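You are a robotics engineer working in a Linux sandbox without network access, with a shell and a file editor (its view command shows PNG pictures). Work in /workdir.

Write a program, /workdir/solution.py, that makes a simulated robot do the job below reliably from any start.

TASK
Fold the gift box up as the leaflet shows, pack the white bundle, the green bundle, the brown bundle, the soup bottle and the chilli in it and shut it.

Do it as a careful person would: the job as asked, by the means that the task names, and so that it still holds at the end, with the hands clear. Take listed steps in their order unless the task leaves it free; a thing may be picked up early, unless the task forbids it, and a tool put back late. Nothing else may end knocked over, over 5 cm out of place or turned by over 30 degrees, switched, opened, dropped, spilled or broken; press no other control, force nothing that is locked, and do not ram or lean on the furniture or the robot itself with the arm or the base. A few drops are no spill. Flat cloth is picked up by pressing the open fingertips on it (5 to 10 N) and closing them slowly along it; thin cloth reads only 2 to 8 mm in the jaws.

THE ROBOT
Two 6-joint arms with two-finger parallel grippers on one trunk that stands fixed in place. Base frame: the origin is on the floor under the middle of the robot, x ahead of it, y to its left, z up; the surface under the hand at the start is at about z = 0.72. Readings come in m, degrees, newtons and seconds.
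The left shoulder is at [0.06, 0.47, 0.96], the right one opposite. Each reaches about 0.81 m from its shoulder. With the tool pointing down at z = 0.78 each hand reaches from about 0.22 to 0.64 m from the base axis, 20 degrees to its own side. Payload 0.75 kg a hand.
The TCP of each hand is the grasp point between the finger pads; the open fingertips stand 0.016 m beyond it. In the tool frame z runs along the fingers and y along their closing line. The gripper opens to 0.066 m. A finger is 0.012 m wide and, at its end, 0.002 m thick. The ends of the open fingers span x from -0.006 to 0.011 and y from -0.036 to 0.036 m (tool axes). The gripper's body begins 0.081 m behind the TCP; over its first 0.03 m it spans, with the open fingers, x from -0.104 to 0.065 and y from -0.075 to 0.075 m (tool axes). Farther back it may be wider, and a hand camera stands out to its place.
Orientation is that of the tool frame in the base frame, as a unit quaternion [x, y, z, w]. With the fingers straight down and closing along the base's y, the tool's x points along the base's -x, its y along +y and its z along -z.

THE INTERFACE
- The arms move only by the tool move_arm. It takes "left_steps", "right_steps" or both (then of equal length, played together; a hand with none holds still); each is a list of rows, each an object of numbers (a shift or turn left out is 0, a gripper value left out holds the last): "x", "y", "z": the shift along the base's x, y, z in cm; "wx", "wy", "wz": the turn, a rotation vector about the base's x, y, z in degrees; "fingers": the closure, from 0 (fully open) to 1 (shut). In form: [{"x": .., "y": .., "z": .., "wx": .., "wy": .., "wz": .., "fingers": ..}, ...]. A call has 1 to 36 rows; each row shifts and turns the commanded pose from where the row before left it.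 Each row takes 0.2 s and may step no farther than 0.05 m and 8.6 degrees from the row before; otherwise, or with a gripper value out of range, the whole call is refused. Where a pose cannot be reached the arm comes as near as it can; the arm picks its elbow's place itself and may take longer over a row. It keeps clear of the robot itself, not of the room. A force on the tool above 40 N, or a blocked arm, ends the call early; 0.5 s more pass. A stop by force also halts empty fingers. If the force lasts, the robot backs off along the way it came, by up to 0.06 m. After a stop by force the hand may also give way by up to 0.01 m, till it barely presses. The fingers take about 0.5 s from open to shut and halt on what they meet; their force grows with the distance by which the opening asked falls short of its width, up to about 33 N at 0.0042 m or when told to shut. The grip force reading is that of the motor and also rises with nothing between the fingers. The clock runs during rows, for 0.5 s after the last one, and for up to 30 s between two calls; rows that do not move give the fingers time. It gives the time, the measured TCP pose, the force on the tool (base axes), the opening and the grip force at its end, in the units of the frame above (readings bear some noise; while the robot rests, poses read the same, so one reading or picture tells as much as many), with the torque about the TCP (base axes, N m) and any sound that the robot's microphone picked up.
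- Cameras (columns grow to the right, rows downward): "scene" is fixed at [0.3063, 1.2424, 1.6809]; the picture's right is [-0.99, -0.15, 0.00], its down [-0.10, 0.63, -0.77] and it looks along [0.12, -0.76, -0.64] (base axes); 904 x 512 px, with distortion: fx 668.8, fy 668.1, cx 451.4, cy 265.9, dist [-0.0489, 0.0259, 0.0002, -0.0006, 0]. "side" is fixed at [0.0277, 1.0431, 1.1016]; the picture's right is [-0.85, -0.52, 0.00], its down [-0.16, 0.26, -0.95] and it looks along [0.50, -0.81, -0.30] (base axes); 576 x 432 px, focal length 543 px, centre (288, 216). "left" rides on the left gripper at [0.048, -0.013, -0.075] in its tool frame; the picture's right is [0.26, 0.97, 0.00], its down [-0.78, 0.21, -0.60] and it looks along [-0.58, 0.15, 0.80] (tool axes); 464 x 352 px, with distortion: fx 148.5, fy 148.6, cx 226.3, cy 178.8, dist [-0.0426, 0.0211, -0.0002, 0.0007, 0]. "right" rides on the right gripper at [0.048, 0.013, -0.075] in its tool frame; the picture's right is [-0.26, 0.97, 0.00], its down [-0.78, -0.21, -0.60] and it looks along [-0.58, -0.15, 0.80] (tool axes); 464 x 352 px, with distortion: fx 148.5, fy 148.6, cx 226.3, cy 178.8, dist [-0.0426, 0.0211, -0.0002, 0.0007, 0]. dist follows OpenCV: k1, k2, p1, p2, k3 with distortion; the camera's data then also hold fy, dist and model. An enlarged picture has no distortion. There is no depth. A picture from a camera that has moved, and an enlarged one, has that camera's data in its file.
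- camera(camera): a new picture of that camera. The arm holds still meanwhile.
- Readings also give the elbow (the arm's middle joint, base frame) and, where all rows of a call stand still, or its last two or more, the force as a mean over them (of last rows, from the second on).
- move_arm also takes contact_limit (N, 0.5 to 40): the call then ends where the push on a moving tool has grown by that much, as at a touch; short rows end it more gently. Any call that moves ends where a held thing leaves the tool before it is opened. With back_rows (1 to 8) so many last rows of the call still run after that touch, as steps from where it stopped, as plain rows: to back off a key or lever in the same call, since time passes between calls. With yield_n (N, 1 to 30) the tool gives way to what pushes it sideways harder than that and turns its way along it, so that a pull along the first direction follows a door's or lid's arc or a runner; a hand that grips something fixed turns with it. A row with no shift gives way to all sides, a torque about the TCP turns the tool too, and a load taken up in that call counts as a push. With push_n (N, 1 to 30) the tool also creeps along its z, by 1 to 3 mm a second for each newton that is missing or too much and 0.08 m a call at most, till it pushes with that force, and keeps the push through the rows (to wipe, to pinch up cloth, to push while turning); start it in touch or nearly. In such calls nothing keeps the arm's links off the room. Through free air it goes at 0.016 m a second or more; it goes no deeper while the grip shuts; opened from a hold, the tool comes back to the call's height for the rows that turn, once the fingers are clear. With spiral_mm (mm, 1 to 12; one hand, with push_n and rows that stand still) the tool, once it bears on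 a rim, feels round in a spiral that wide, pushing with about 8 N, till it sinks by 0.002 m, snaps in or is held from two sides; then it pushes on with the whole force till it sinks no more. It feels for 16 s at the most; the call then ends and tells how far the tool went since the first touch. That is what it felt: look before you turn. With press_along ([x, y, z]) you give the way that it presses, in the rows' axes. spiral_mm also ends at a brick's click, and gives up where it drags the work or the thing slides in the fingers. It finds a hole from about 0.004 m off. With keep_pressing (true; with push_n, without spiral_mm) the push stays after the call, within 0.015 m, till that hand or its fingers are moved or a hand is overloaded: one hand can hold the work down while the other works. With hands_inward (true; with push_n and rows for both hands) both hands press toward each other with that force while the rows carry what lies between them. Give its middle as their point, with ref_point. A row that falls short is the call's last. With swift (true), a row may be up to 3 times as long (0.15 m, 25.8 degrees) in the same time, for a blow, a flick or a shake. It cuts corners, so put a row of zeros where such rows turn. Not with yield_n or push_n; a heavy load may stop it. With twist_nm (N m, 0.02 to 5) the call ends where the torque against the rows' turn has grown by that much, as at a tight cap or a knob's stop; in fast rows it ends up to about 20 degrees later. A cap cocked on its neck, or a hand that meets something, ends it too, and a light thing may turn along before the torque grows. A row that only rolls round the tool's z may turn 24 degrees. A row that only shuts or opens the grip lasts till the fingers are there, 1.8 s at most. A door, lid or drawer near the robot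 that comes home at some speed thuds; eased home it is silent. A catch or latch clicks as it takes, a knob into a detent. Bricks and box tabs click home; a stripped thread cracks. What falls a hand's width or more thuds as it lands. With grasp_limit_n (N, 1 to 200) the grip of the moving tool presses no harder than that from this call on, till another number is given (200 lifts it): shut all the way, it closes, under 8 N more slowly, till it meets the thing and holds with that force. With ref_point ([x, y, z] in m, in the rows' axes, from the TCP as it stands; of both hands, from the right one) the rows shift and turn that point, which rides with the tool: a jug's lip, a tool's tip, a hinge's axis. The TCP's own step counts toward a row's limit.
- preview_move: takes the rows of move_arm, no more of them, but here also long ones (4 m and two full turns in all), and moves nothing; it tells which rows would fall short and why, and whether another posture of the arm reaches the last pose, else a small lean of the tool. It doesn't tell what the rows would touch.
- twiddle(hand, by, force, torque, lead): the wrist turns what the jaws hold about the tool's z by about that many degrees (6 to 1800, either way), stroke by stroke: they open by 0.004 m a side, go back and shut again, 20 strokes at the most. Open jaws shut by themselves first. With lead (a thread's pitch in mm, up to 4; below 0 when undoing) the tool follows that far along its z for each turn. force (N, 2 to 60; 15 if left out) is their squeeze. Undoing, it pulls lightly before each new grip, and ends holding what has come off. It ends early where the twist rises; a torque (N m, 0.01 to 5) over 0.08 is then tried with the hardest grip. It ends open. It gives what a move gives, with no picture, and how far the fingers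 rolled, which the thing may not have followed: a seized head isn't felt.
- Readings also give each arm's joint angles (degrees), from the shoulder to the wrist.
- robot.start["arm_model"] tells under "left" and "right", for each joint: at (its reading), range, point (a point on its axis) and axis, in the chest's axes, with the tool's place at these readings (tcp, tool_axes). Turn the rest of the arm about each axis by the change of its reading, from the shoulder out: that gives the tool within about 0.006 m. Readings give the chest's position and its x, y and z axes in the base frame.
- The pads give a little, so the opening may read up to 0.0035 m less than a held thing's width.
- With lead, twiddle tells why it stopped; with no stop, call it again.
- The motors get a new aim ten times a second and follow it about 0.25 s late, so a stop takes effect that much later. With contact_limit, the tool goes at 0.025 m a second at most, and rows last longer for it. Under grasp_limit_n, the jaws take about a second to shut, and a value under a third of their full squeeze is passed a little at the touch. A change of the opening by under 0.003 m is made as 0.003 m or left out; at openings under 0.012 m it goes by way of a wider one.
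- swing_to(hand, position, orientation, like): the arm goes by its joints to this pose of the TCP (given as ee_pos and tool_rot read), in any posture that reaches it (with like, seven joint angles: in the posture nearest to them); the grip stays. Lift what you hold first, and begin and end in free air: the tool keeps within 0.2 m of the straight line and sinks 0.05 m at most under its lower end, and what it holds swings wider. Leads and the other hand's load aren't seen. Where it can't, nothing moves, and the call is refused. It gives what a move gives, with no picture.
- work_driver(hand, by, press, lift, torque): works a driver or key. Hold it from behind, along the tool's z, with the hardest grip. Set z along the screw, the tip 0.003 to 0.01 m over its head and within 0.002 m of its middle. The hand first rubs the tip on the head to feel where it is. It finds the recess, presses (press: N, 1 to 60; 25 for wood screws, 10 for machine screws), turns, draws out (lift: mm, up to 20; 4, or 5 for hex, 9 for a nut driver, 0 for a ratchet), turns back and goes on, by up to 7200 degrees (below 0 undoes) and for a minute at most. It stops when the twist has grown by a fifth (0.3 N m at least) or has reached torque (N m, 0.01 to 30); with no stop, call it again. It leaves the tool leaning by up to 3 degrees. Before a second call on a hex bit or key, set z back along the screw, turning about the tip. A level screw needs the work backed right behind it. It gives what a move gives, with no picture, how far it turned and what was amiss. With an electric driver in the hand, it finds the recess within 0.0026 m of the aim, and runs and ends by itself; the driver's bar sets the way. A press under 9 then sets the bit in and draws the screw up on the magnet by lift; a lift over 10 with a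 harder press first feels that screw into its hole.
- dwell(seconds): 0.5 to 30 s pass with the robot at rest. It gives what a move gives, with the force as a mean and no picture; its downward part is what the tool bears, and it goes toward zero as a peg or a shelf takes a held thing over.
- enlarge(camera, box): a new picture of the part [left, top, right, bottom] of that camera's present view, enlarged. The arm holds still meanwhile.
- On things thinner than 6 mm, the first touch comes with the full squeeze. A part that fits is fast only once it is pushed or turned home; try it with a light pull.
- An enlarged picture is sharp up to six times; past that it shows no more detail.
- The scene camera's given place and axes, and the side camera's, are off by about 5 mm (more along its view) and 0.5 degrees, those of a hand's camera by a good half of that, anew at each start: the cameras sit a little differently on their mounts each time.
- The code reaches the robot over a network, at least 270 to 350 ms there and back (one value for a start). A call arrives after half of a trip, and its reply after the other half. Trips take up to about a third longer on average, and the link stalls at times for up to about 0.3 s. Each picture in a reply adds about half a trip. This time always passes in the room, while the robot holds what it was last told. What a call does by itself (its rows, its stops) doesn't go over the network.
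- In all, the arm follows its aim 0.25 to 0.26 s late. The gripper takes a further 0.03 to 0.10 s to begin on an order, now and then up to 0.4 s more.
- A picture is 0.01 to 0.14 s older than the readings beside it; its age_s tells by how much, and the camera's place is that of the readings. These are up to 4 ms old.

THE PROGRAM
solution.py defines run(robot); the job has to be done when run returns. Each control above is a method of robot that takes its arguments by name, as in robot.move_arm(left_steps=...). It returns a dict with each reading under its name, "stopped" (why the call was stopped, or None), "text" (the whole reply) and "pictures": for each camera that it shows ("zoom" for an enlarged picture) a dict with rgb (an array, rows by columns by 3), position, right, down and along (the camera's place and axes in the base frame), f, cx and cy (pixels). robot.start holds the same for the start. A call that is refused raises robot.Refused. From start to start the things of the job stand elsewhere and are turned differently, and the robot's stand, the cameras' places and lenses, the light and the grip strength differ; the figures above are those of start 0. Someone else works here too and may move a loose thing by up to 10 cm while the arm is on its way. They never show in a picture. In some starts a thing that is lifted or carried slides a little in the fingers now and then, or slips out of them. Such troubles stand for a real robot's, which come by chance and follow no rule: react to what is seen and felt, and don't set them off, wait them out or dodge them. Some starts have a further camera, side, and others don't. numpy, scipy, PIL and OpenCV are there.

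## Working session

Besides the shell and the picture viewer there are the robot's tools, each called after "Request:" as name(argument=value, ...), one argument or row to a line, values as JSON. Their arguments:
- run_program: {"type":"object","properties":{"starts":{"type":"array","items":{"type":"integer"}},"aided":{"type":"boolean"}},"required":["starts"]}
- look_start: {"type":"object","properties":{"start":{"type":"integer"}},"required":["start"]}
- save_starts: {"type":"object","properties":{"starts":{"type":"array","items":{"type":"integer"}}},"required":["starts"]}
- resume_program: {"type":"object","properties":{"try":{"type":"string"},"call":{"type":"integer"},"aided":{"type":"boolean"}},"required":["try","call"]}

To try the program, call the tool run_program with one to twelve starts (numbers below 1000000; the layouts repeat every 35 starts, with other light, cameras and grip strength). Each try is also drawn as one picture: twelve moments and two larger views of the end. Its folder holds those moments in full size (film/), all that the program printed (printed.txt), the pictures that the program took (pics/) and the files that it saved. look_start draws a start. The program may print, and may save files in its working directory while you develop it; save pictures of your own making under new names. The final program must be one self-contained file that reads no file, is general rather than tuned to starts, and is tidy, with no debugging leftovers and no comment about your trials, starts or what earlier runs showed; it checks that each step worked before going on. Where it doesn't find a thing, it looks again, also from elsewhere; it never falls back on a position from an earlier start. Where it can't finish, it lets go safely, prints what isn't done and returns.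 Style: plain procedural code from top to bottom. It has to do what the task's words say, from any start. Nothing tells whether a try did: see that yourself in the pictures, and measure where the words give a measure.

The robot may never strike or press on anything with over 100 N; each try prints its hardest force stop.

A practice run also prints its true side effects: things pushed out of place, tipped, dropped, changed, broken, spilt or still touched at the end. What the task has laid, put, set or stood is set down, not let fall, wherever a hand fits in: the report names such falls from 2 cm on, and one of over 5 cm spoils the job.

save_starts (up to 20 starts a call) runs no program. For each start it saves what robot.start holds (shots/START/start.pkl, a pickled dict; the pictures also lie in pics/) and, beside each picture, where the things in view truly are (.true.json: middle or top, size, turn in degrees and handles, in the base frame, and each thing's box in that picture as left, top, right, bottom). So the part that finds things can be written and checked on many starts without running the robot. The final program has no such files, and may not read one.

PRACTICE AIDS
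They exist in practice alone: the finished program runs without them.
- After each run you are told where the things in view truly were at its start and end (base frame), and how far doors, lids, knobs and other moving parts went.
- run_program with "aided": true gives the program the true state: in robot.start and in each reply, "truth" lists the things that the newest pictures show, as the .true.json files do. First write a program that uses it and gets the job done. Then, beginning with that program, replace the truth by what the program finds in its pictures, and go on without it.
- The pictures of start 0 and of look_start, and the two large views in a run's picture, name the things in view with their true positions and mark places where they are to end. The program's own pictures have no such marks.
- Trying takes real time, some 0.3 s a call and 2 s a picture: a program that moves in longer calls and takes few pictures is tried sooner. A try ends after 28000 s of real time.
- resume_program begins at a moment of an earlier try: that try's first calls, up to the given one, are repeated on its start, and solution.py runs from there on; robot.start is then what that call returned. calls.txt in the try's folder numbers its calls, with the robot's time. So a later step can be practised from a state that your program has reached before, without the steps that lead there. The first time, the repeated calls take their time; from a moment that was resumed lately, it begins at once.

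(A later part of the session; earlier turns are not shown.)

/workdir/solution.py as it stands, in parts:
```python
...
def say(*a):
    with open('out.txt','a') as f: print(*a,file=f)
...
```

View /workdir/runs/086_start5064/film.png

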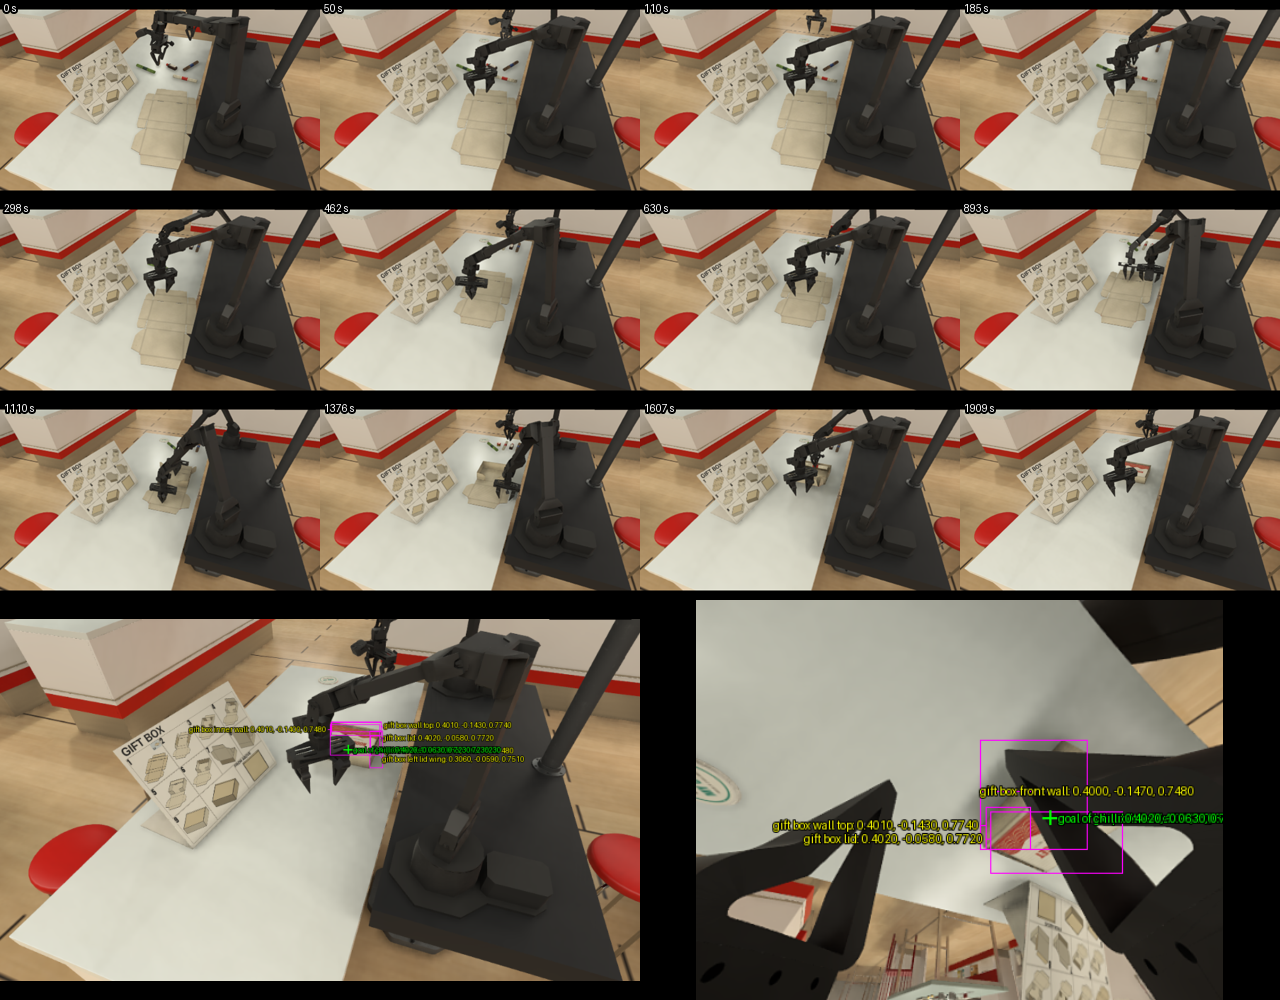

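```bash
cd /workdir/src && ./mk && wc -l ../solution.py && python3 -c "
import ast,sys
s=open('/workdir/solution.py').read(); ast.parse(s)
import re
for w in ('open(','pickle','truth','say(','D[','shim','print('): print(w, len(re.findall(re.escape(w),s)))
" && python3 -m pyflakes ../solution.py 2>&1 | head; mkdir -p ../tmp/src_086 && cp *.py mk ../tmp/src_086/ && cp ../solution.py ../tmp/final_086.py; md5sum ../solution.py; cat b_box.py
```

```text
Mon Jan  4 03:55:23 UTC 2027
1606 ../solution.py
open( 0
pickle 0
truth 0
say( 0
D[ 0
shim 0
print( 4
python3.13: No module named pyflakes
a3dbdc382882ea81dfc0d089c9711482  ../solution.py
# ----------------------------------------------------------------------------------- the box's card

HALF_CARD = 1.5
TABLE_EDGE = 270  # the table begins at this x at the latest
POSE = ("x", "y", "yaw")


def cut_panels():
    """Each panel of the flat blank: its parent, a point and the axis of its crease, its outline."""
    def whole(half):
        return half + [(-u, v) for u, v in half[::-1]]

    def quarter(points, s, t=1):
        return [(s * u, t * v) for u, v in points][::s * t]

    panels = {
        "floor": (None, (0, 0), (1, 0), whole([(101.5, -81.5), (101.5, 81.5)])),
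        "front": ("floor", (0, -81.5), (-1, 0), whole([(104, -134.7), (104, -88), (101.5, -81.5)])),
        "top": ("front", (0, -134.7), (-1, 0), whole([(99.3, -141.5), (99.3, -134.7)])),
        "inner": ("top", (0, -141.5), (-1, 0), whole([(38.5, -193.3), (40, -196.3), (72, -196.3),
                                                      (73.5, -193.3), (96.3, -193.3), (99.3, -141.5)])),
        "back": ("floor", (0, 81.5), (1, 0), whole([(101.6, 81.5), (101.6, 134.7)])),
        "lid": ("back", (0, 134.7), (1, 0), whole([(97, 134.7), (97, 287.8)])),
        "flap": ("lid", (0, 287.8), (1, 0), whole([(92.5, 287.8), (80.7, 333)])),
    }
    side = [(101.5, -78.2), (155, -78.2), (155, 78.2), (101.5, 78.2)]
    ear = [(105.3, 78.2), (153.2, 78.2), (153.2, 119), (143, 138.7), (105.3, 138.7)]
    wing = [(97, 141), (106, 142.5), (114, 147.5), (123, 157), (133, 171.5), (142.5, 190),
            (142.5, 264), (97, 282.5)]
    for end, s in (("far", 1), ("near", -1)):
        panels[end + " side"] = ("floor", (s * 101.5, 0), (0, -s), quarter(side, s))
        panels[end + " back ear"] = (end + " side", (s * 102, 78.2), (1, 0), quarter(ear, s))
        panels[end + " front ear"] = (end + " side", (s * 102, -78.2), (-1, 0), quarter(ear, s, -1))
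        panels[end + " wing"] = ("lid", (s * 97, 0), (0, -s), quarter(wing, s))
    return {name: dict(parent=parent, hinge=np.r_[hinge, 0.0], axis=np.r_[axis, 0.0], outline=np.array(outline))
            for name, (parent, hinge, axis, outline) in panels.items()}


def mark_rims(panels):
    """Points every 5 mm round each panel: the panel's number, the point and the way out of it."""
    marks = []
    for number, panel in enumerate(panels.values()):
        for a, b in zip(panel["outline"], np.roll(panel["outline"], -1, 0)):
            count = int(length(b - a) / 5)
            du, dv = (b - a) / length(b - a)
            marks += [(number, *(a + (b - a) * (i + 0.5) / count), 0, dv, -du, 0) for i in range(count)]
    marks = np.array(marks)
    return marks[:, 0].astype(int), marks[:, 1:4], marks[:, 4:7]


PANELS = cut_panels()
RIM_PANEL, RIM_POINT, RIM_OUTWARD = mark_rims(PANELS)


def panel_frames(box):
    """The turn and shift that take each panel from the flat blank to the table frame."""
    frames = {"floor": (rz(box["yaw"]), np.array([box["x"], box["y"], HALF_CARD]))}
    for name, panel in list(PANELS.items())[1:]:
        R, shift = frames[panel["parent"]]
        fold = matrix(panel["axis"] * box.get(name, 0))
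        frames[name] = (R @ fold, shift + R @ (panel["hinge"] - fold @ panel["hinge"]))
    return frames


def rims(box):
    """The rim points in the table frame, with their ways outward and their panels' normals."""
    R, shift = (np.array(part)[RIM_PANEL] for part in zip(*panel_frames(box).values()))
    return np.einsum("nij,nj->ni", R, RIM_POINT) + shift, np.einsum("nij,nj->ni", R, RIM_OUTWARD), R[:, :, 2]


# ----------------------------------------------------------------------------------------- pictures

def note_mount(hand, picture):
    """Where the hand's camera is said to sit on the tool."""
    p, R, _ = forward(hand, joints(hand))
    place = np.array(picture["position"]) * 1000 - TABLE_HEIGHT * UP
    state[hand]["mount"] = R.T @ (place - p), R.T @ np.c_[picture["right"], picture["down"], picture["along"]]


def placed(view, errors):
    """The view with its camera where it truly was, given the errors of the arm and the mount."""
    hand, q = view["hand"], view["joints"]
    p, R, _ = forward(hand, q + misreading(hand, q, errors))
    offset, axes = state[hand]["mount"]
    return dict(view, place=p + R @ (offset + errors[10:13]), axes=R @ matrix(errors[13:16]) @ axes)


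def take_view(hand):
    wait(0.5)
    picture = state["robot"].camera(camera=hand)["pictures"][hand]
    if "mount" not in state[hand]:
        note_mount(hand, picture)
    view = dict(hand=hand, joints=joints(hand), rgb=np.asarray(picture["rgb"]),
                focus=np.array([picture["f"], picture.get("fy", picture["f"])]),
                centre=np.array([picture["cx"], picture["cy"]]), dist=picture.get("dist", np.zeros(5)))
    return placed(view, state[hand]["errors"])


def project(view, points):
    """The pixels of points in the table frame; what is far out of sight lands outside the picture."""
    rays = (points - view["place"]) @ view["axes"]
    depth = np.maximum(rays[..., 2], length(rays[..., :2]) / 2.4)
    x, y = rays[..., 0] / depth, rays[..., 1] / depth
    k1, k2, p1, p2, k3 = view["dist"]
    r = x * x + y * y
    gain = 1 + r * (k1 + r * (k2 + r * k3))
    bent = [x * gain + 2 * p1 * x * y + p2 * (r + 2 * x * x), y * gain + p1 * (r + 2 * y * y) + 2 * p2 * x * y]
    return np.stack(bent, -1) * view["focus"] + view["centre"]


def cast_on_table(view, points):
    """The spots (x, y) of the table that the view shows behind these points."""
    rays = points - view["place"]
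    return (view["place"] - rays * view["place"][2] / np.minimum(rays[:, 2:], -1))[:, :2]


def sample(image, pixels):
    pixels = np.asarray(pixels, np.float32) - 0.5
    return cv2.remap(image, pixels[..., 0], pixels[..., 1], cv2.INTER_LINEAR)


def yellowness(view):
    """Card is yellower than the table, which may glare. Also gives where it is light enough to tell."""
    rgb = cv2.GaussianBlur(view["rgb"].astype(np.float32), (0, 0), 0.7)
    light = rgb.mean(2)
    usable = cv2.medianBlur(light, 5) > 0.4 * np.percentile(light, 85)
    yellow = np.log((rgb[..., 0] + 0.5 * rgb[..., 1] + 10) / (1.5 * rgb[..., 2] + 10))
    yellow -= 0.15 * np.clip((rgb[..., 2] - 232) / 20, 0, 1)
    return yellow, cv2.erode(usable.astype(np.float32), np.ones((3, 3)))


def cover(box, shape, to_pixels):
    """The pixels that the card covers."""
    mask = np.zeros(shape, np.uint8)
    pixels = np.round((to_pixels(rims(box)[0]) - 0.5) * 16).astype(np.int32)
    for number in range(len(PANELS)):
        cv2.fillPoly(mask, [pixels[RIM_PANEL == number]], 1, shift=4)
    return cv2.morphologyEx(mask, cv2.MORPH_CLOSE, np.ones((3, 3))).astype(np.float32)


def fit_outline(model, spread, reaches):
    """Fit the card's outline to a picture. model(x) gives the view and the box for the unknowns x.

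    spread is how far each unknown may be off and reaches how many pixels each round searches.
    Gives x, its information matrix, how many points met an edge and their share of those in sight.
    That share leaves out loose panels, whose angles are only guessed, and what may overhang the table.
    """
    x = np.zeros(len(spread))
    prior = np.diag(1 / np.array(spread, float) ** 2)
    yellow, usable = yellowness(model(x)[0])
    for reach in reaches:
        view, box = model(x)
        points, outward, normal = rims(box)
        middle = project(view, points)
        along = project(view, points + 0.1 * np.cross(normal, outward)) - middle
        across = np.c_[along[:, 1], -along[:, 0]] / (length(along)[:, None] + 1e-9)
        across *= np.sign(((project(view, points + 0.1 * outward) - middle) * across).sum(1))[:, None]
        face = np.sign(((project(view, points + 0.1 * normal) - middle) * across).sum(1))[:, None]

        def edge(x):
            view, box = model(x)
            points, _, normal = rims(box)
            return project(view, points + HALF_CARD * face * normal)

        def lines(offsets):
            return pixels[:, None] + np.array(offsets)[:, None] * across[:, None]

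        pixels = edge(x)
        covered = cover(box, yellow.shape, lambda points: project(view, points))
        on_outline = sample(covered, lines([2, 4])).max(1) < 0.5
        in_sight = on_outline & (sample(usable, lines([-2, 2])).min(1) > 0.99)
        offsets = np.arange(-reach, reach + 0.1, 0.5)
        inner, outer = lines(offsets - 1.5), lines(offsets + 1.5)
        clear = in_sight[:, None] & (np.minimum(sample(usable, inner), sample(usable, outer)) > 0.99)
        strength = (np.clip(sample(yellow, inner) - sample(yellow, outer) - 0.04, 0, 0.2) * clear / 0.1) ** 2
        J = np.stack([((edge(x + 0.01 * e) - pixels) * across).sum(1) / 0.01 for e in np.eye(len(x))], 1)
        dx = np.zeros(len(x))
        for blur in np.geomspace(0.6 * reach, max(1.2, reach / 6), 12):
            pull = strength * np.exp(-0.5 * ((offsets - (J @ dx)[:, None]) / blur) ** 2)
            total = pull.sum(1)
            weight = total / (total + 0.5) / max(1, blur / 3) ** 2
            information = J.T @ (J * weight[:, None]) + prior
            dx = np.linalg.solve(information, J.T @ (weight * (pull @ offsets) / (total + 1e-9)) - prior @ x)
        x = x + dx
    met, firm = total > 0.2, np.array([name not in state["loose"] for name in PANELS])[RIM_PANEL]
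    firm &= met | (cast_on_table(view, points)[:, 0] > TABLE_EDGE)
    return x, information, met.sum(), (met & firm).sum() / max(1, (in_sight & firm).sum())


def table_grid(low, high, step, height=0):
    """Points over the table; x goes along the columns and y along the rows."""
    x, y = np.meshgrid(np.arange(low[0], high[0], step), np.arange(low[1], high[1], step))
    return np.stack([x, y, np.full(x.shape, height)], -1).astype(float)


def search_box(view, box):
    """The place and turn at which the box's outline matches the view best, anywhere within reach."""
    step, half = 4, 110
    grid = table_grid((100, -400), (750, 800), step)
    pixels = project(view, grid)
    yellow, usable = (sample(image, pixels) for image in yellowness(view))
    usable = (usable > 0.99).astype(np.float32)
    around = cv2.GaussianBlur(yellow * usable, (0, 0), 3) / (cv2.GaussianBlur(usable, (0, 0), 3) + 1e-6)
    contrast = np.clip(yellow - around, -0.03, 0.03) * usable
    within_reach = (np.abs(grid[..., :2] - [400, 140]) < [180, 350]).all(-1)

    def to_cells(points):
        return (cast_on_table(view, points) - [box["x"], box["y"]]) / step + half + 0.5

    found = []
    for yaw in range(-60, 61, 2):
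        shape = cover(dict(box, yaw=yaw), (2 * half + 1,) * 2, to_cells)
        shape -= cv2.GaussianBlur(shape, (0, 0), 3)
        match = cv2.filter2D(contrast, -1, shape, borderType=cv2.BORDER_CONSTANT) * within_reach
        found.append((match.max(), yaw, *grid[np.unravel_index(match.argmax(), match.shape)][:2]))
    _, yaw, x, y = max(found)
    return dict(box, x=x, y=y, yaw=yaw)


def fit_box(view, box, reaches, least=20):
    """The box's pose and the angles of its folded panels as the view shows them, or None."""
    names = [name for name in box if name in PANELS and name not in state["fixed"]]
    spread = dict(x=10, y=10, yaw=3, **{name: 5 for name in names})

    def model(x):
        return view, dict(box, **{name: box[name] + change for name, change in zip(spread, x)})

    x, _, count, share = fit_outline(model, list(spread.values()), reaches)
    return model(x)[1] if count > least and share > 0.75 else None


def find_box(view):
    return fit_box(view, search_box(view, state["box"]), (8, 5, 3), 50)


def see_box(hand, reaches=(12, 5, 3)):
    """Measure the box from where the hand is, else from higher up. Gives the view from where it is."""
    view = take_view(hand)
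    box = fit_box(view, state["box"], reaches) or find_box(view)
    if box is None:
        p, R = tip_pose(hand, state[hand]["goal"])
        rise(hand, 150)
        for spot in ((380, 100), (420, 0), (350, -50)):
            swing(hand, over((spot[0], spot[1] - 110 * HANDS[hand], 280), pointing(0)))
            box = find_box(take_view(hand))
            if box:
                break
        require(box, "the box can't be seen")
        swing(hand, over((p[0], p[1], max(p[2], 150)), R))
    state["box"] = box
    return view


def hover(hand, point, R, width=None, y=0):
    """Go to a point above the box and look, until the box is found to have stayed where it was."""
    for _ in range(4):
        aim = at(point, R, width, y)
        swing(hand, aim)
        see_box(hand)
        if length(at(point, R, width, y)["p"] - aim["p"]) < 8:
            return
    raise Trouble("the box does not stay in one place")


# -------------------------------------------------------------------------------------- calibration

# How far the errors of an arm may go: joint offsets, flex, the camera's shift and the camera's turn.
ERROR_SPREAD = np.array([1, 1, 1, 3, 3, 4, 2, 2, 4, 4, 3, 3, 3, 0.3, 0.3, 0.3])

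# Where the hands look from (x, y, z, heading, leans): first from high up, then as they will work.
FAR_STANDS = {
    "left": [(340, 250, 260, 0, 0, 0), (400, 180, 200, -90, 0, 15), (340, 330, 180, -140, 0, -10),
             (400, 300, 160, -30, -20, 0), (330, 200, 170, 20, 15, 20), (400, 230, 200, 80, -10, -15)],
    "right": [(330, 0, 250, 0, 0, -25), (400, -10, 200, -35, -15, -30), (320, 40, 150, 30, 10, -30),
              (400, 40, 220, 90, -10, -35), (330, 30, 260, 130, 0, -25), (330, 30, 150, 165, 0, -10)],
}
NEAR_STANDS = {
    "left": [(490, 180, 120, -150, 0, 0), (490, 130, 90, -90, 0, 0), (300, 80, 110, -90, 0, 0),
             (350, 150, 120, -45, 20, -15), (400, 230, 110, 0, 0, 0), (400, 200, 110, 0, 0, 40),
             (400, 0, 100, 0, 0, 30), (450, 60, 140, 0, -25, 0), (330, -50, 120, 80, -20, 12),
             (380, 30, 110, 90, 0, 28), (300, 120, 120, 90, 0, 10), (470, 130, 120, 90, 0, 10)],
    "right": [(330, -20, 110, 150, 0, 0), (400, -40, 130, 90, 0, -10), (460, -80, 110, 90, 0, 0),
              (310, -50, 140, 45, 20, 0), (450, 0, 130, 20, -25, -10), (400, 20, 150, 0, 0, -25),
              (440, -90, 100, 0, 0, -40), (380, -90, 110, 0, 0, 0), (330, -80, 130, -40, 0, 15),
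              (300, -60, 110, -90, 0, 0), (410, 0, 110, -90, 0, -30), (400, -40, 140, -80, -20, 0)],
}


def sight_blank(view):
    """Measure the hand camera's pose against the flat blank, or None if it can't be made out."""
    fits = []
    for box in (state["box"], search_box(view, state["box"])):
        def model(x):
            return dict(view, place=view["place"] + x[:3], axes=matrix(x[3:]) @ view["axes"]), box

        x, information, count, share = fit_outline(model, [15] * 3 + [4] * 3, (16, 8, 4, 3))
        if count > 50 and share > 0.6:
            scatter = 0.5 * np.linalg.inv(information) + np.diag([0.4] * 3 + [0.12] * 3) ** 2
            weight = np.linalg.cholesky(np.linalg.inv(scatter)).T
            fits.append(dict(model(x)[0], rgb=None, box=box, weight=weight, count=count))
    return max(fits, key=lambda fit: fit["count"], default=None)


def misfit(sight, errors, pose):
    """How far a sight is from what the arm's errors and the blank's pose (x, y, yaw) make of it."""
    box, view = sight["box"], placed(sight, errors)
    turn = rz(box["yaw"] - pose[2])
    place = turn @ (view["place"] - [pose[0], pose[1], 0]) + [box["x"], box["y"], 0]
    return np.r_[sight["place"] - place, turn_of(sight["axes"] @ (turn @ view["axes"]).T)]


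def fingertip_pixels(view, errors):
    """Where the front corners of the open fingertips should show in the hand's own picture."""
    offset, axes = state[view["hand"]]["mount"]
    mounted = dict(view, place=offset + errors[10:13], axes=matrix(errors[13:16]) @ axes)
    return project(mounted, np.array([(9.3, -OPEN / 2, 14.7), (9.3, OPEN / 2, 14.7)]))


def find_fingertips(views):
    """Where those corners do show: the fingers are what stays dark in all the views."""
    grey = np.percentile([view["rgb"].mean(2) for view in views], 80, axis=0).astype(np.float32)
    corners = []
    for inward, pixel in zip((1, -1), fingertip_pixels(views[0], np.zeros(16))):
        around = table_grid(pixel - 20, pixel + 20, 0.25)[..., :2]
        patch = sample(grey, around)
        dark = around[patch < (patch.min() + np.percentile(patch, 80)) / 2]
        corners.append(dark[(dark @ [inward, -1]).argmax()])
    return dict(views[0], rgb=None, corners=np.array(corners))


def solve_errors(rounds):
    """Fit both arms' errors to rounds of sights, the blank lying still in each. Gives the misfit."""
    def unpack(z):
        return dict(zip(HANDS, z[:32].reshape(2, 16) * ERROR_SPREAD)), z[32:].reshape(-1, 3)

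    def residuals(z):
        errors, poses = unpack(z)
        tips = [fingertip_pixels(state[hand]["tips"], errors[hand]) - state[hand]["tips"]["corners"]
                for hand in HANDS]
        seen = [sight["weight"] @ misfit(sight, errors[sight["hand"]], pose)
                for sights, pose in zip(rounds, poses) for sight in sights]
        return np.r_[z[:32], np.ravel(tips) / 0.7, np.ravel(seen)]

    guess = [state[hand]["errors"] / ERROR_SPREAD for hand in HANDS]
    guess += [[sights[-1]["box"][key] for key in POSE] for sights in rounds]
    result = least_squares(residuals, np.concatenate(guess), max_nfev=4)
    result = least_squares(residuals, result.x, loss="soft_l1", f_scale=2, max_nfev=8, ftol=1e-3)
    errors, poses = unpack(result.x)
    for hand in HANDS:
        state[hand]["errors"] = errors[hand]
    state["box"] = dict(zip(POSE, poses[-1]))
    return np.percentile(np.abs(result.fun[-6 * len(rounds[-1]):]), 90)


def learn_errors(views):
    """Fit the errors to the views twice, as the blank is made out better once they are roughly known."""
    for reach in (200, 40):
        views = [placed(view, state[view["hand"]]["errors"]) for view in views]
        sights = list(filter(None, map(sight_blank, views)))
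        places = np.array([(sight["box"]["x"], sight["box"]["y"]) for sight in sights])
        sights = [sight for sight, place in zip(sights, places) if length(place - np.median(places, 0)) < reach]
        require(sights, "the flat box can't be seen")
        left_over = solve_errors(state["rounds"] + [sights])
    enough = all(sum(sight["hand"] == hand for sight in sights) >= len(views) / 4 for hand in HANDS)
    require(enough and left_over < 3, "the flat box can't be made out")
    state["rounds"].append(sights)


def calibrate(stands):
    """Look at the flat blank from many poses and learn the arms' errors."""
    views = {hand: [] for hand in HANDS}
    for hand in HANDS:
        for stand in stands[hand]:
            swing(hand, over(stand[:3], pointing(*stand[3:]), OPEN))
            views[hand].append(take_view(hand))
        rest(hand)
        state[hand]["tips"] = find_fingertips(views[hand])
    learn_errors(views["left"] + views["right"])
```

```bash
cd /workdir/src && cat c_find.py
```

```text
# --------------------------------------------------------------------------------------- the things

def strip(first, last, inner, outer):
    """Points (as complex numbers) from first to last along a thing and from inner to outer on both sides."""
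    along = first + (last - first) * (np.arange(61) + 0.5) / 61
    across = inner + (outer - inner) * (np.arange(61) * 0.382 % 1)
    return np.r_[along + 1j * across, along - 1j * across]


def arc(first, last, inner, outer):
    """Points between two angles and two radii."""
    return (inner + (outer - inner) * (np.arange(122) * 0.382 % 1)) * 1j ** (np.linspace(first, last, 122) / 90)


def bundle(band, noodles, edge, v):
    looks = [(band, strip(-20, 20, 0, 12), 0.5), (band, strip(-20, 20, 12, 20), -1),
             (band, strip(20, 35, 0, 12), -0.5), (band, strip(-35, -20, 0, 12), -0.5),
             (noodles, strip(20, 85, 0, 12), 0.45), (noodles, strip(-85, -20, 0, 12), 0.45),
             (edge, strip(-85, 85, 0, 12), 0), (edge, strip(-85, 85, 12, 17), -1)]
    return dict(size=(170, 24), height=16, slot=(0, v), looks=looks)


# Each thing, in the order of packing: its length and width, the height at which it is seen, its place
# in the box, and its looks: a tone, points on it, and the least share of that tone (if below 0, the most).
THINGS = {
    "white bundle": bundle("red", "pale", "cream", -42),
    "green bundle": bundle("dark green", "green", "green", -13),
    "brown bundle": bundle("blue", "brown", "brown", 16),
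    "soup bottle": dict(size=(94, 32), height=22, slot=(28, 51), looks=[
        ("red", strip(30, 47, 0, 9), 0.2), ("red", strip(30, 47, 9, 18), -0.3),
        ("red", strip(52, 62, 0, 9), -0.3),
        ("dark", strip(16, 28, 0, 15), 0.25), ("dark", strip(-45, 16, 12, 16), 0.3),
        ("dark", strip(-47, -41, 0, 15), 0.15), ("dark", strip(-45, 28, 17, 22), -1),
        ("pale", strip(-40, 14, 0, 12), 0.55)]),
    "chilli": dict(size=(36, 36), height=26, slot=(-53, 51), looks=[
        ("red line", arc(0, 360, 15.5, 18.5), 0.6), ("pink", arc(0, 360, 15.5, 18.5), 0.3),
        ("pale", arc(0, 360, 9, 15), 0.7), ("red", arc(0, 360, 7, 14), -0.2),
        ("red line", arc(0, 360, 21, 26), -0.5),
        *[("red line", arc(first, first + 105, 15.5, 19), 0.2) for first in range(0, 360, 45)]]),
}
SURVEY_STANDS = [(480, -300, 210, -90, 0, -30), (520, -180, 210, -45, 21, -21), (360, -120, 210, -90, 0, -30),
                 (480, -480, 210, 0, 30, 0), (440, 0, 210, -90, 0, -30), (520, -300, 210, 45, 11, 11),
                 (380, -300, 190, 0, 25, 0), (520, -480, 210, 45, 21, 21), (440, -60, 170, 45, 0, 0)]
# What the open fingers leave of the right camera's picture, in focal lengths; the left one is its mirror.
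PAST_THE_FINGERS = np.array([(-1.7, -1.3), (1.7, -1.3), (1.7, -0.37), (0.3, -0.35), (0.3, -0.2), (0.95, 1.2),
                             (-0.48, 1.2), (-0.27, -0.16), (-0.38, -0.2), (-0.92, 0.22), (-1.7, 0.39)])


def tones(view):
    """How much each pixel has of each tone, from 0 to 1."""
    def ramp(value, none, full):
        return np.clip((value - none) / (full - none), 0, 1).astype(np.float32)

    logs = np.log(cv2.GaussianBlur(view["rgb"].astype(np.float32), (0, 0), 0.5) + 10)
    table = cover(state["box"], logs.shape[:2], lambda points: project(view, points)) < 0.5
    table[len(table) // 2:] = False
    r, g, b = np.moveaxis(logs - np.percentile(logs[table], 70, axis=0), 2, 0)
    red, green, pale = ramp(r - g, 0.35, 0.75), ramp(np.minimum(g - r, g - b), 0.06, 0.16), ramp(b, -0.85, -0.5)
    line = ramp(cv2.morphologyEx(r - g, cv2.MORPH_TOPHAT, np.ones((15, 15))), 0.03, 0.15)
    corners = PAST_THE_FINGERS * [HANDS[view["hand"]], 1] * view["focus"] + view["centre"]
    return {"red": red, "red line": np.maximum(red, line), "pink": ramp(r - g, 0.1, 0.45),
            "green": green, "dark green": green * ramp(r - b, 0.25, 0.05), "blue": ramp(b - g, 0.12, 0.35),
            "brown": ramp(r - b, 0.12, 0.3) * ramp(r - g, 0, 0.1) * ramp(b, -0.5, -0.8),
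            "dark": ramp(r, -0.4, -1), "pale": pale, "cream": pale * ramp(r - b + 0.3 * r, -0.2, 0.2),
            "clear": cv2.fillPoly(np.zeros(r.shape, np.float32), [corners.astype(np.int32)], 1)}


def match_thing(view, name, lifted=0):
    """The pose (x, y, yaw) at which the thing's looks match the view best, and each look's margin."""
    thing, low, step = THINGS[name], (190, -680), 1.5
    long, wide = thing["size"]
    grid = table_grid(low, (800, 400), step, thing["height"] + lifted)
    pixels = project(view, grid)
    flat = {tone: sample(image, pixels) for tone, image in tones(view).items()}
    flat["clear"] *= length(grid - view["place"]) < 1.8 * (view["place"][2] - grid[..., 2])

    def share_of(image, points, poses):
        spots = poses[:, :1] + 1j * poses[:, 1:2] + points * 1j ** (poses[:, 2:] / 90)
        cells = (np.stack([spots.real, spots.imag], -1) - low) / step + 0.5
        return sample(image * flat["clear"], cells).mean(1)

    def margins(poses, every=1):
        for tone, points, bound in thing["looks"]:
            share = share_of(flat[tone], points[::every], poses) / (share_of(1, points[::every], poses) + 0.01)
            yield (share if bound >= 0 else -share) - bound

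    def in_sight(poses, every=1):
        return 2 * (share_of(1, strip(-long / 2, long / 2, 0, wide / 2)[::every], poses) - 0.85)

    def best_of(poses, every=1):
        scores = sum(margin + 4 * np.minimum(margin, 0) for margin in margins(poses, every))
        return poses[[(scores + in_sight(poses, every)).argmax()]]

    tone, points, _ = thing["looks"][0]
    blobs = cv2.GaussianBlur(flat[tone] * flat["clear"], (0, 0), 9)[::3, ::3]
    strongest = np.argsort(cv2.GaussianBlur(blobs, (0, 0), 8) - blobs, axis=None)[:800]
    seeds = grid[::3, ::3].reshape(-1, 3)[strongest]
    pose = best_of(np.concatenate([seeds * [1, 1, 0] - points.mean().real * rz(yaw)[:, 0] + yaw * UP
                                   for yaw in range(0, 360, 10 if long > wide else 360)]), 7)
    for reach in (4, 3, 2, 2, 1, 1, 0.5):
        nudges = np.array(list(itertools.product((0, -reach, reach), repeat=3)))
        pose = best_of(pose + nudges * [1, 1, long > wide])
    return pose[0], np.concatenate([*margins(pose), in_sight(pose)])


def survey(names, first=0):
    """Find the things from high up, looking from further places while one of them is in doubt."""
    best = dict.fromkeys(names, -np.inf)
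    for stand in np.roll(SURVEY_STANDS, -first, 0):
        doubtful = [name for name in names if best[name] < 0.1]
        if doubtful:
            swing("right", over(stand[:3], pointing(*stand[3:]), OPEN))
            view = take_view("right")
        for name in doubtful:
            pose, margins = match_thing(view, name)
            if margins.min() > best[name]:
                best[name], state["things"][name] = margins.min(), pose
    for name in names:
        require(best[name] > -0.12, f"the {name} can't be found")
```

```bash
cd /workdir/src && cat d_carry.py
```

```text
# ---------------------------------------------------------------------------------------- carrying

GRASP_HEIGHT = 9
CARRY_HEIGHT = 85
LOOK_HEIGHT = 110
TRUNK = 195  # the x from which a low hand is well clear of the robot's trunk


def tool_for(heading, pitch, roll=0):
    """The tool across a thing that lies along heading, tipped along it by pitch and aside by roll."""
    return rz(heading) @ rx(roll) @ DOWN @ ry(pitch)


def lookout(spot, R):
    """The aim from which the hand's camera has a good view of a spot on the table."""
    return over(np.r_[spot[:2] + 0.45 * LOOK_HEIGHT * R[:2, 2] / R[2, 2], LOOK_HEIGHT], R, OPEN)


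def strain(hand, spot, R):
    """How awkward it is to bring the tip down at a spot on the table; infinite if it can't be done."""
    points = np.array([(*spot, GRASP_HEIGHT), (*spot, LOOK_HEIGHT), lookout(spot, R)["p"]])
    angles = [solve(hand, point, R) for point in points]
    x, y, z = (HULL @ R.T + points[0]).T
    meets_robot = ((x < TRUNK) & (z < 150)).any()
    if meets_robot or z.min() < 26 or any(q is None or q[4] < 15 or abs(q[5]) > 160 for q in angles):
        return np.inf
    if np.ptp(angles, axis=0)[3] > 70:
        return np.inf
    low = angles[0]
    near_leaflet = np.maximum(0, np.minimum(x - 560 - 0.4 * z, y + 100)).max()
    return near_leaflet / 3 + 4 * max(0, low[1] - 62) + max(0, 25 - low[4]) + abs(low[5]) / 30


def grasps(hand, name):
    """The ways (heading, pitch, roll) in which the hand can take the thing, the easiest first."""
    x, y, yaw = state["things"][name]
    long, wide = THINGS[name]["size"]
    headings = (yaw, yaw + 180) if long > wide else range(0, 360, 30)
    rolls = (0, -8, 8, -16, 16) if long > wide else (0,)
    ways = itertools.product(headings, (0, -10, 10, -20, 20, -30, -38, -43), rolls)
    costs = {way: strain(hand, (x, y), tool_for(*way)) + abs(way[1]) + 3 * abs(way[2]) for way in ways}
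    return sorted((way for way in costs if costs[way] < np.inf), key=costs.get)


def spine(name, pose):
    """Points along the middle of a thing that lies at (x, y, yaw)."""
    long, wide = THINGS[name]["size"]
    return np.array(pose[:2]) + np.outer(np.linspace(-0.5, 0.5, 9), rz(pose[2])[:2, 0]) * (long - wide)


def in_the_way(name, pose, margin=0):
    """Whether the thing lies where the blank or a low hand passes during the folding."""
    x, y = spine(name, pose).T
    return ((x < 590 + margin) & (y > -250 - margin) | (abs(x - 445) < 50 + margin) & (y > -375 - margin)).any()


def free_places(hand, name):
    """Places with room for the thing: out of the way for the right hand, in its reach for the left."""
    if hand == "right":
        places = itertools.product(range(-550, -250, 15), range(310, 550, 15), (0, 90, 45, -45))
    else:
        places = itertools.product(range(-90, 0, 15), range(300, 470, 20), (0, -45, -90, 45))
    others = [spine(other, pose) for other, pose in state["things"].items() if other != name]
    others = np.concatenate(others + [rims(state["box"])[0][::3, :2]])
    for y, x, yaw in places:
        points = spine(name, (x, y, yaw))
        if hand == "right" and in_the_way(name, (x, y, yaw), 10) or points[:, 0].min() < 280:
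            continue
        if length(points[:, None] - others).min() > 58:
            yield x, y, yaw


def slot(name):
    """The thing's place in the box. The round jar is set down with the fingers closing along u."""
    axes, origin = box_frame()
    long, wide = THINGS[name]["size"]
    x, y, _ = origin + axes @ [*THINGS[name]["slot"], 0]
    return x, y, state["box"]["yaw"] + (0 if long > wide else 90)


def level_route(start, end, pitch):
    """Aims that carry a thing level from one pose (x, y, heading) to another."""
    return [over((x, y, CARRY_HEIGHT), tool_for(heading, pitch))
            for x, y, heading in np.linspace(start, end, 4)]


def plan_carry(hand, name, places):
    """A grasp of the thing and the first of the places (x, y, heading) it can be set down at, or None."""
    x, y, _ = state["things"][name]
    places = list(places)
    for heading, pitch, roll in grasps(hand, name)[:12]:
        q = solve(hand, np.array([x, y, CARRY_HEIGHT]), tool_for(heading, pitch, roll))
        for *spot, yaw in places:
            turn = (yaw - heading + 90) % 180 - 90
            for goal in (heading + turn, heading + turn - np.copysign(180, turn)):
                if strain(hand, spot, tool_for(goal, pitch)) < 25:
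                    route = level_route((x, y, heading), (*spot, goal), pitch)[2 if roll else 1:]
                    if straight_path(hand, q, np.zeros(6), 0, route, 40, 10):
                        return (heading, pitch, roll), (*spot, goal), route
    return None


def look_at_thing(hand, name, R):
    """Measure the thing from just above it. Tells whether it lies about where it was thought to.

    Glare may spoil its looks, so a poor match counts for more with each search that leads back here.
    """
    make_room(hand)
    swing(hand, lookout(state["things"][name], R))
    pose, margins = match_thing(take_view(hand), name)
    moved = length(pose[:2] - state["things"][name][:2]) > 15
    if margins.min() < (0 if moved else -0.1 * (1 + state["searches"])):
        rise(hand, 150)
        make_room("right")
        survey([name], state["searches"])
        state["searches"] += 1
        return False
    state["things"][name], state["searches"] = pose, 0
    return not moved


def drag_into_reach(name):
    """Hook the shut fingers over a thing that can't be taken: pull it off the trunk, or toward a shoulder."""
    ways = {hand: np.r_[state["things"][name][:2] - shoulder(hand)[:2], 0] for hand in HANDS}
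    hand = min(HANDS, key=lambda hand: length(ways[hand]))
    if state["things"][name][0] < TRUNK + 100:
        heading, pitch = 165 * HANDS[hand], -38
    else:
        heading = np.degrees(np.arctan2(ways[hand][1], ways[hand][0]))
        pitch = -np.interp(length(ways[hand]), [510, 680], [0, 44])
    R, out = tool_for(heading, pitch), rz(heading)[:, 0]
    if look_at_thing(hand, name, R):
        points = [np.r_[state["things"][name][:2], 8] + past * out for past in range(31, 0, -2)]
        beyond = next((point for point in points
                       if point[0] > TRUNK - 10 and solve(hand, point + 2 * out, R) is not None), points[-1])
        move(hand, over(beyond + 60 * UP, R, 0), over(beyond + 30 * UP, R))
        work(hand, over(beyond, R, push=-UP), step=4)
        work(hand, over(beyond - 95 * out, tool_for(heading, 0.6 * pitch), push=-UP - out), step=8)
        press(hand, 0)
        rise(hand, LOOK_HEIGHT)
        state["things"][name] -= 80 * out


def take(hand, name, R, gap):
    """Close the fingers on the thing and lift it. Tells whether it is in the hand."""
    x, y, _ = state["things"][name]
    wide = THINGS[name]["size"][1]
    height = max(GRASP_HEIGHT, 2 + (wide / 2 + gap) * abs(R[2, 1]))
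    swing(hand, over((x, y, LOOK_HEIGHT), R, wide + 2 * gap))
    move(hand, over((x, y, 42), R))
    move(hand, over((x, y, height), R), step=10)
    grip(hand, 0, 12)
    if abs(opening(hand) - wide) > 7:
        grip(hand, opening(hand) + 2 * gap)
        rise(hand, LOOK_HEIGHT)
        return False
    rise(hand, CARRY_HEIGHT)
    return opening(hand) > 10


def set_down(hand, place, pitch, floor):
    x, y, heading = place
    R = tool_for(heading, pitch)
    move(hand, over((x, y, CARRY_HEIGHT), R), over((x, y, 45), R))
    if opening(hand) > 10:
        move(hand, over((x, y, floor + GRASP_HEIGHT), R), step=10)
        grip(hand, opening(hand) + 7)
    rise(hand, LOOK_HEIGHT)


def make_room(hand):
    """Rest the other arm, so that this one has the middle of the table."""
    other = "left" if hand == "right" else "right"
    if abs(tip_pose(other, state[other]["goal"])[0][1]) < 280:
        rest(other)


def is_packed(name, slack):
    x, y, yaw = state["things"][name]
    long, wide = THINGS[name]["size"]
    u, v = (in_box_frame(np.array([x, y, 0]))[:2] - THINGS[name]["slot"]) / slack
    askew = abs((yaw - state["box"]["yaw"] + 90) % 180 - 90)
    return abs(u) < 6 and -14 < v < 7 and (long == wide or askew < 7 * slack)


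def aim_into_box(name, heading):
    """Look at the box and at how the thing sits in the fingers. Gives the hand's place (x, y, heading)."""
    view = see_box("right", (5, 3))
    x, y, yaw = slot(name)
    pose, margins = match_thing(view, name, CARRY_HEIGHT - GRASP_HEIGHT)
    slid, aside, _ = (pose - tip_pose("right", view["joints"])[0]) @ rz(heading)
    if margins[0] > 0 and abs(aside) < 8 and 5 < abs(slid) < THINGS[name]["size"][0] / 2:
        x, y = (x, y) - slid * rz(heading)[:2, 0]
    return x, y, heading + (yaw - heading + 90) % 180 - 90


def bring(name, pack):
    """Put the thing into the box, or else out of the way within easy reach of the right hand."""
    for tries in range(12):
        if pack and tries and is_packed(name, 1 + tries / 12):
            return
        hand, plan = "right", plan_carry("right", name, [slot(name)]) if pack else None
        into_box = plan is not None
        for helper in ("right", "left"):
            if plan is None:
                hand, plan = helper, plan_carry(helper, name, free_places(helper, name))
        if plan is None:
            drag_into_reach(name)
            continue
        (heading, pitch, roll), place, route = plan
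        yaw = state["things"][name][2]
        if not look_at_thing(hand, name, tool_for(heading, pitch, roll)):
            continue
        x, y, new_yaw = state["things"][name]
        turned = (new_yaw - yaw + 90) % 180 - 90
        R = tool_for(heading + turned, pitch, roll)
        cramped = pack and np.abs(in_box_frame(np.array([x, y, 0]))).max() < 85
        if abs(turned) > 8 or strain(hand, (x, y), R) == np.inf or not take(hand, name, R, 5 if cramped else 10):
            continue
        try:
            move(hand, *route, turn=8)
            if into_box:
                place = aim_into_box(name, place[2])
            set_down(hand, place, pitch, 2 * HALF_CARD if into_box else 0)
        except Trouble:
            rise(hand, CARRY_HEIGHT)
            swing(hand, over((x, y, CARRY_HEIGHT), R))
            set_down(hand, (x, y, heading + turned), pitch, 0)
            raise
        state["things"][name] = np.array(slot(name) if into_box else place, float)
        arrived = look_at_thing(hand, name, tool_for(place[2], pitch))
        if into_box:
            see_box(hand)
        if arrived and not pack and hand == "right":
            return
    raise Trouble(f"the {name} can't be brought to its place")


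def clear_table():
    """Move the things away from where the box is folded, the nearest to the right arm first."""
    for _ in range(4):
        make_room("right")
        survey(THINGS)
        poses = state["things"]
        distance = {name: length(poses[name][:2] - shoulder("right")[:2]) for name in THINGS}
        names = [name for name in THINGS if in_the_way(name, poses[name]) or distance[name] > 575]
        for name in sorted(names, key=distance.get):
            bring(name, pack=False)
        if not names:
            return rest("right")
    raise Trouble("the table can't be cleared")
```

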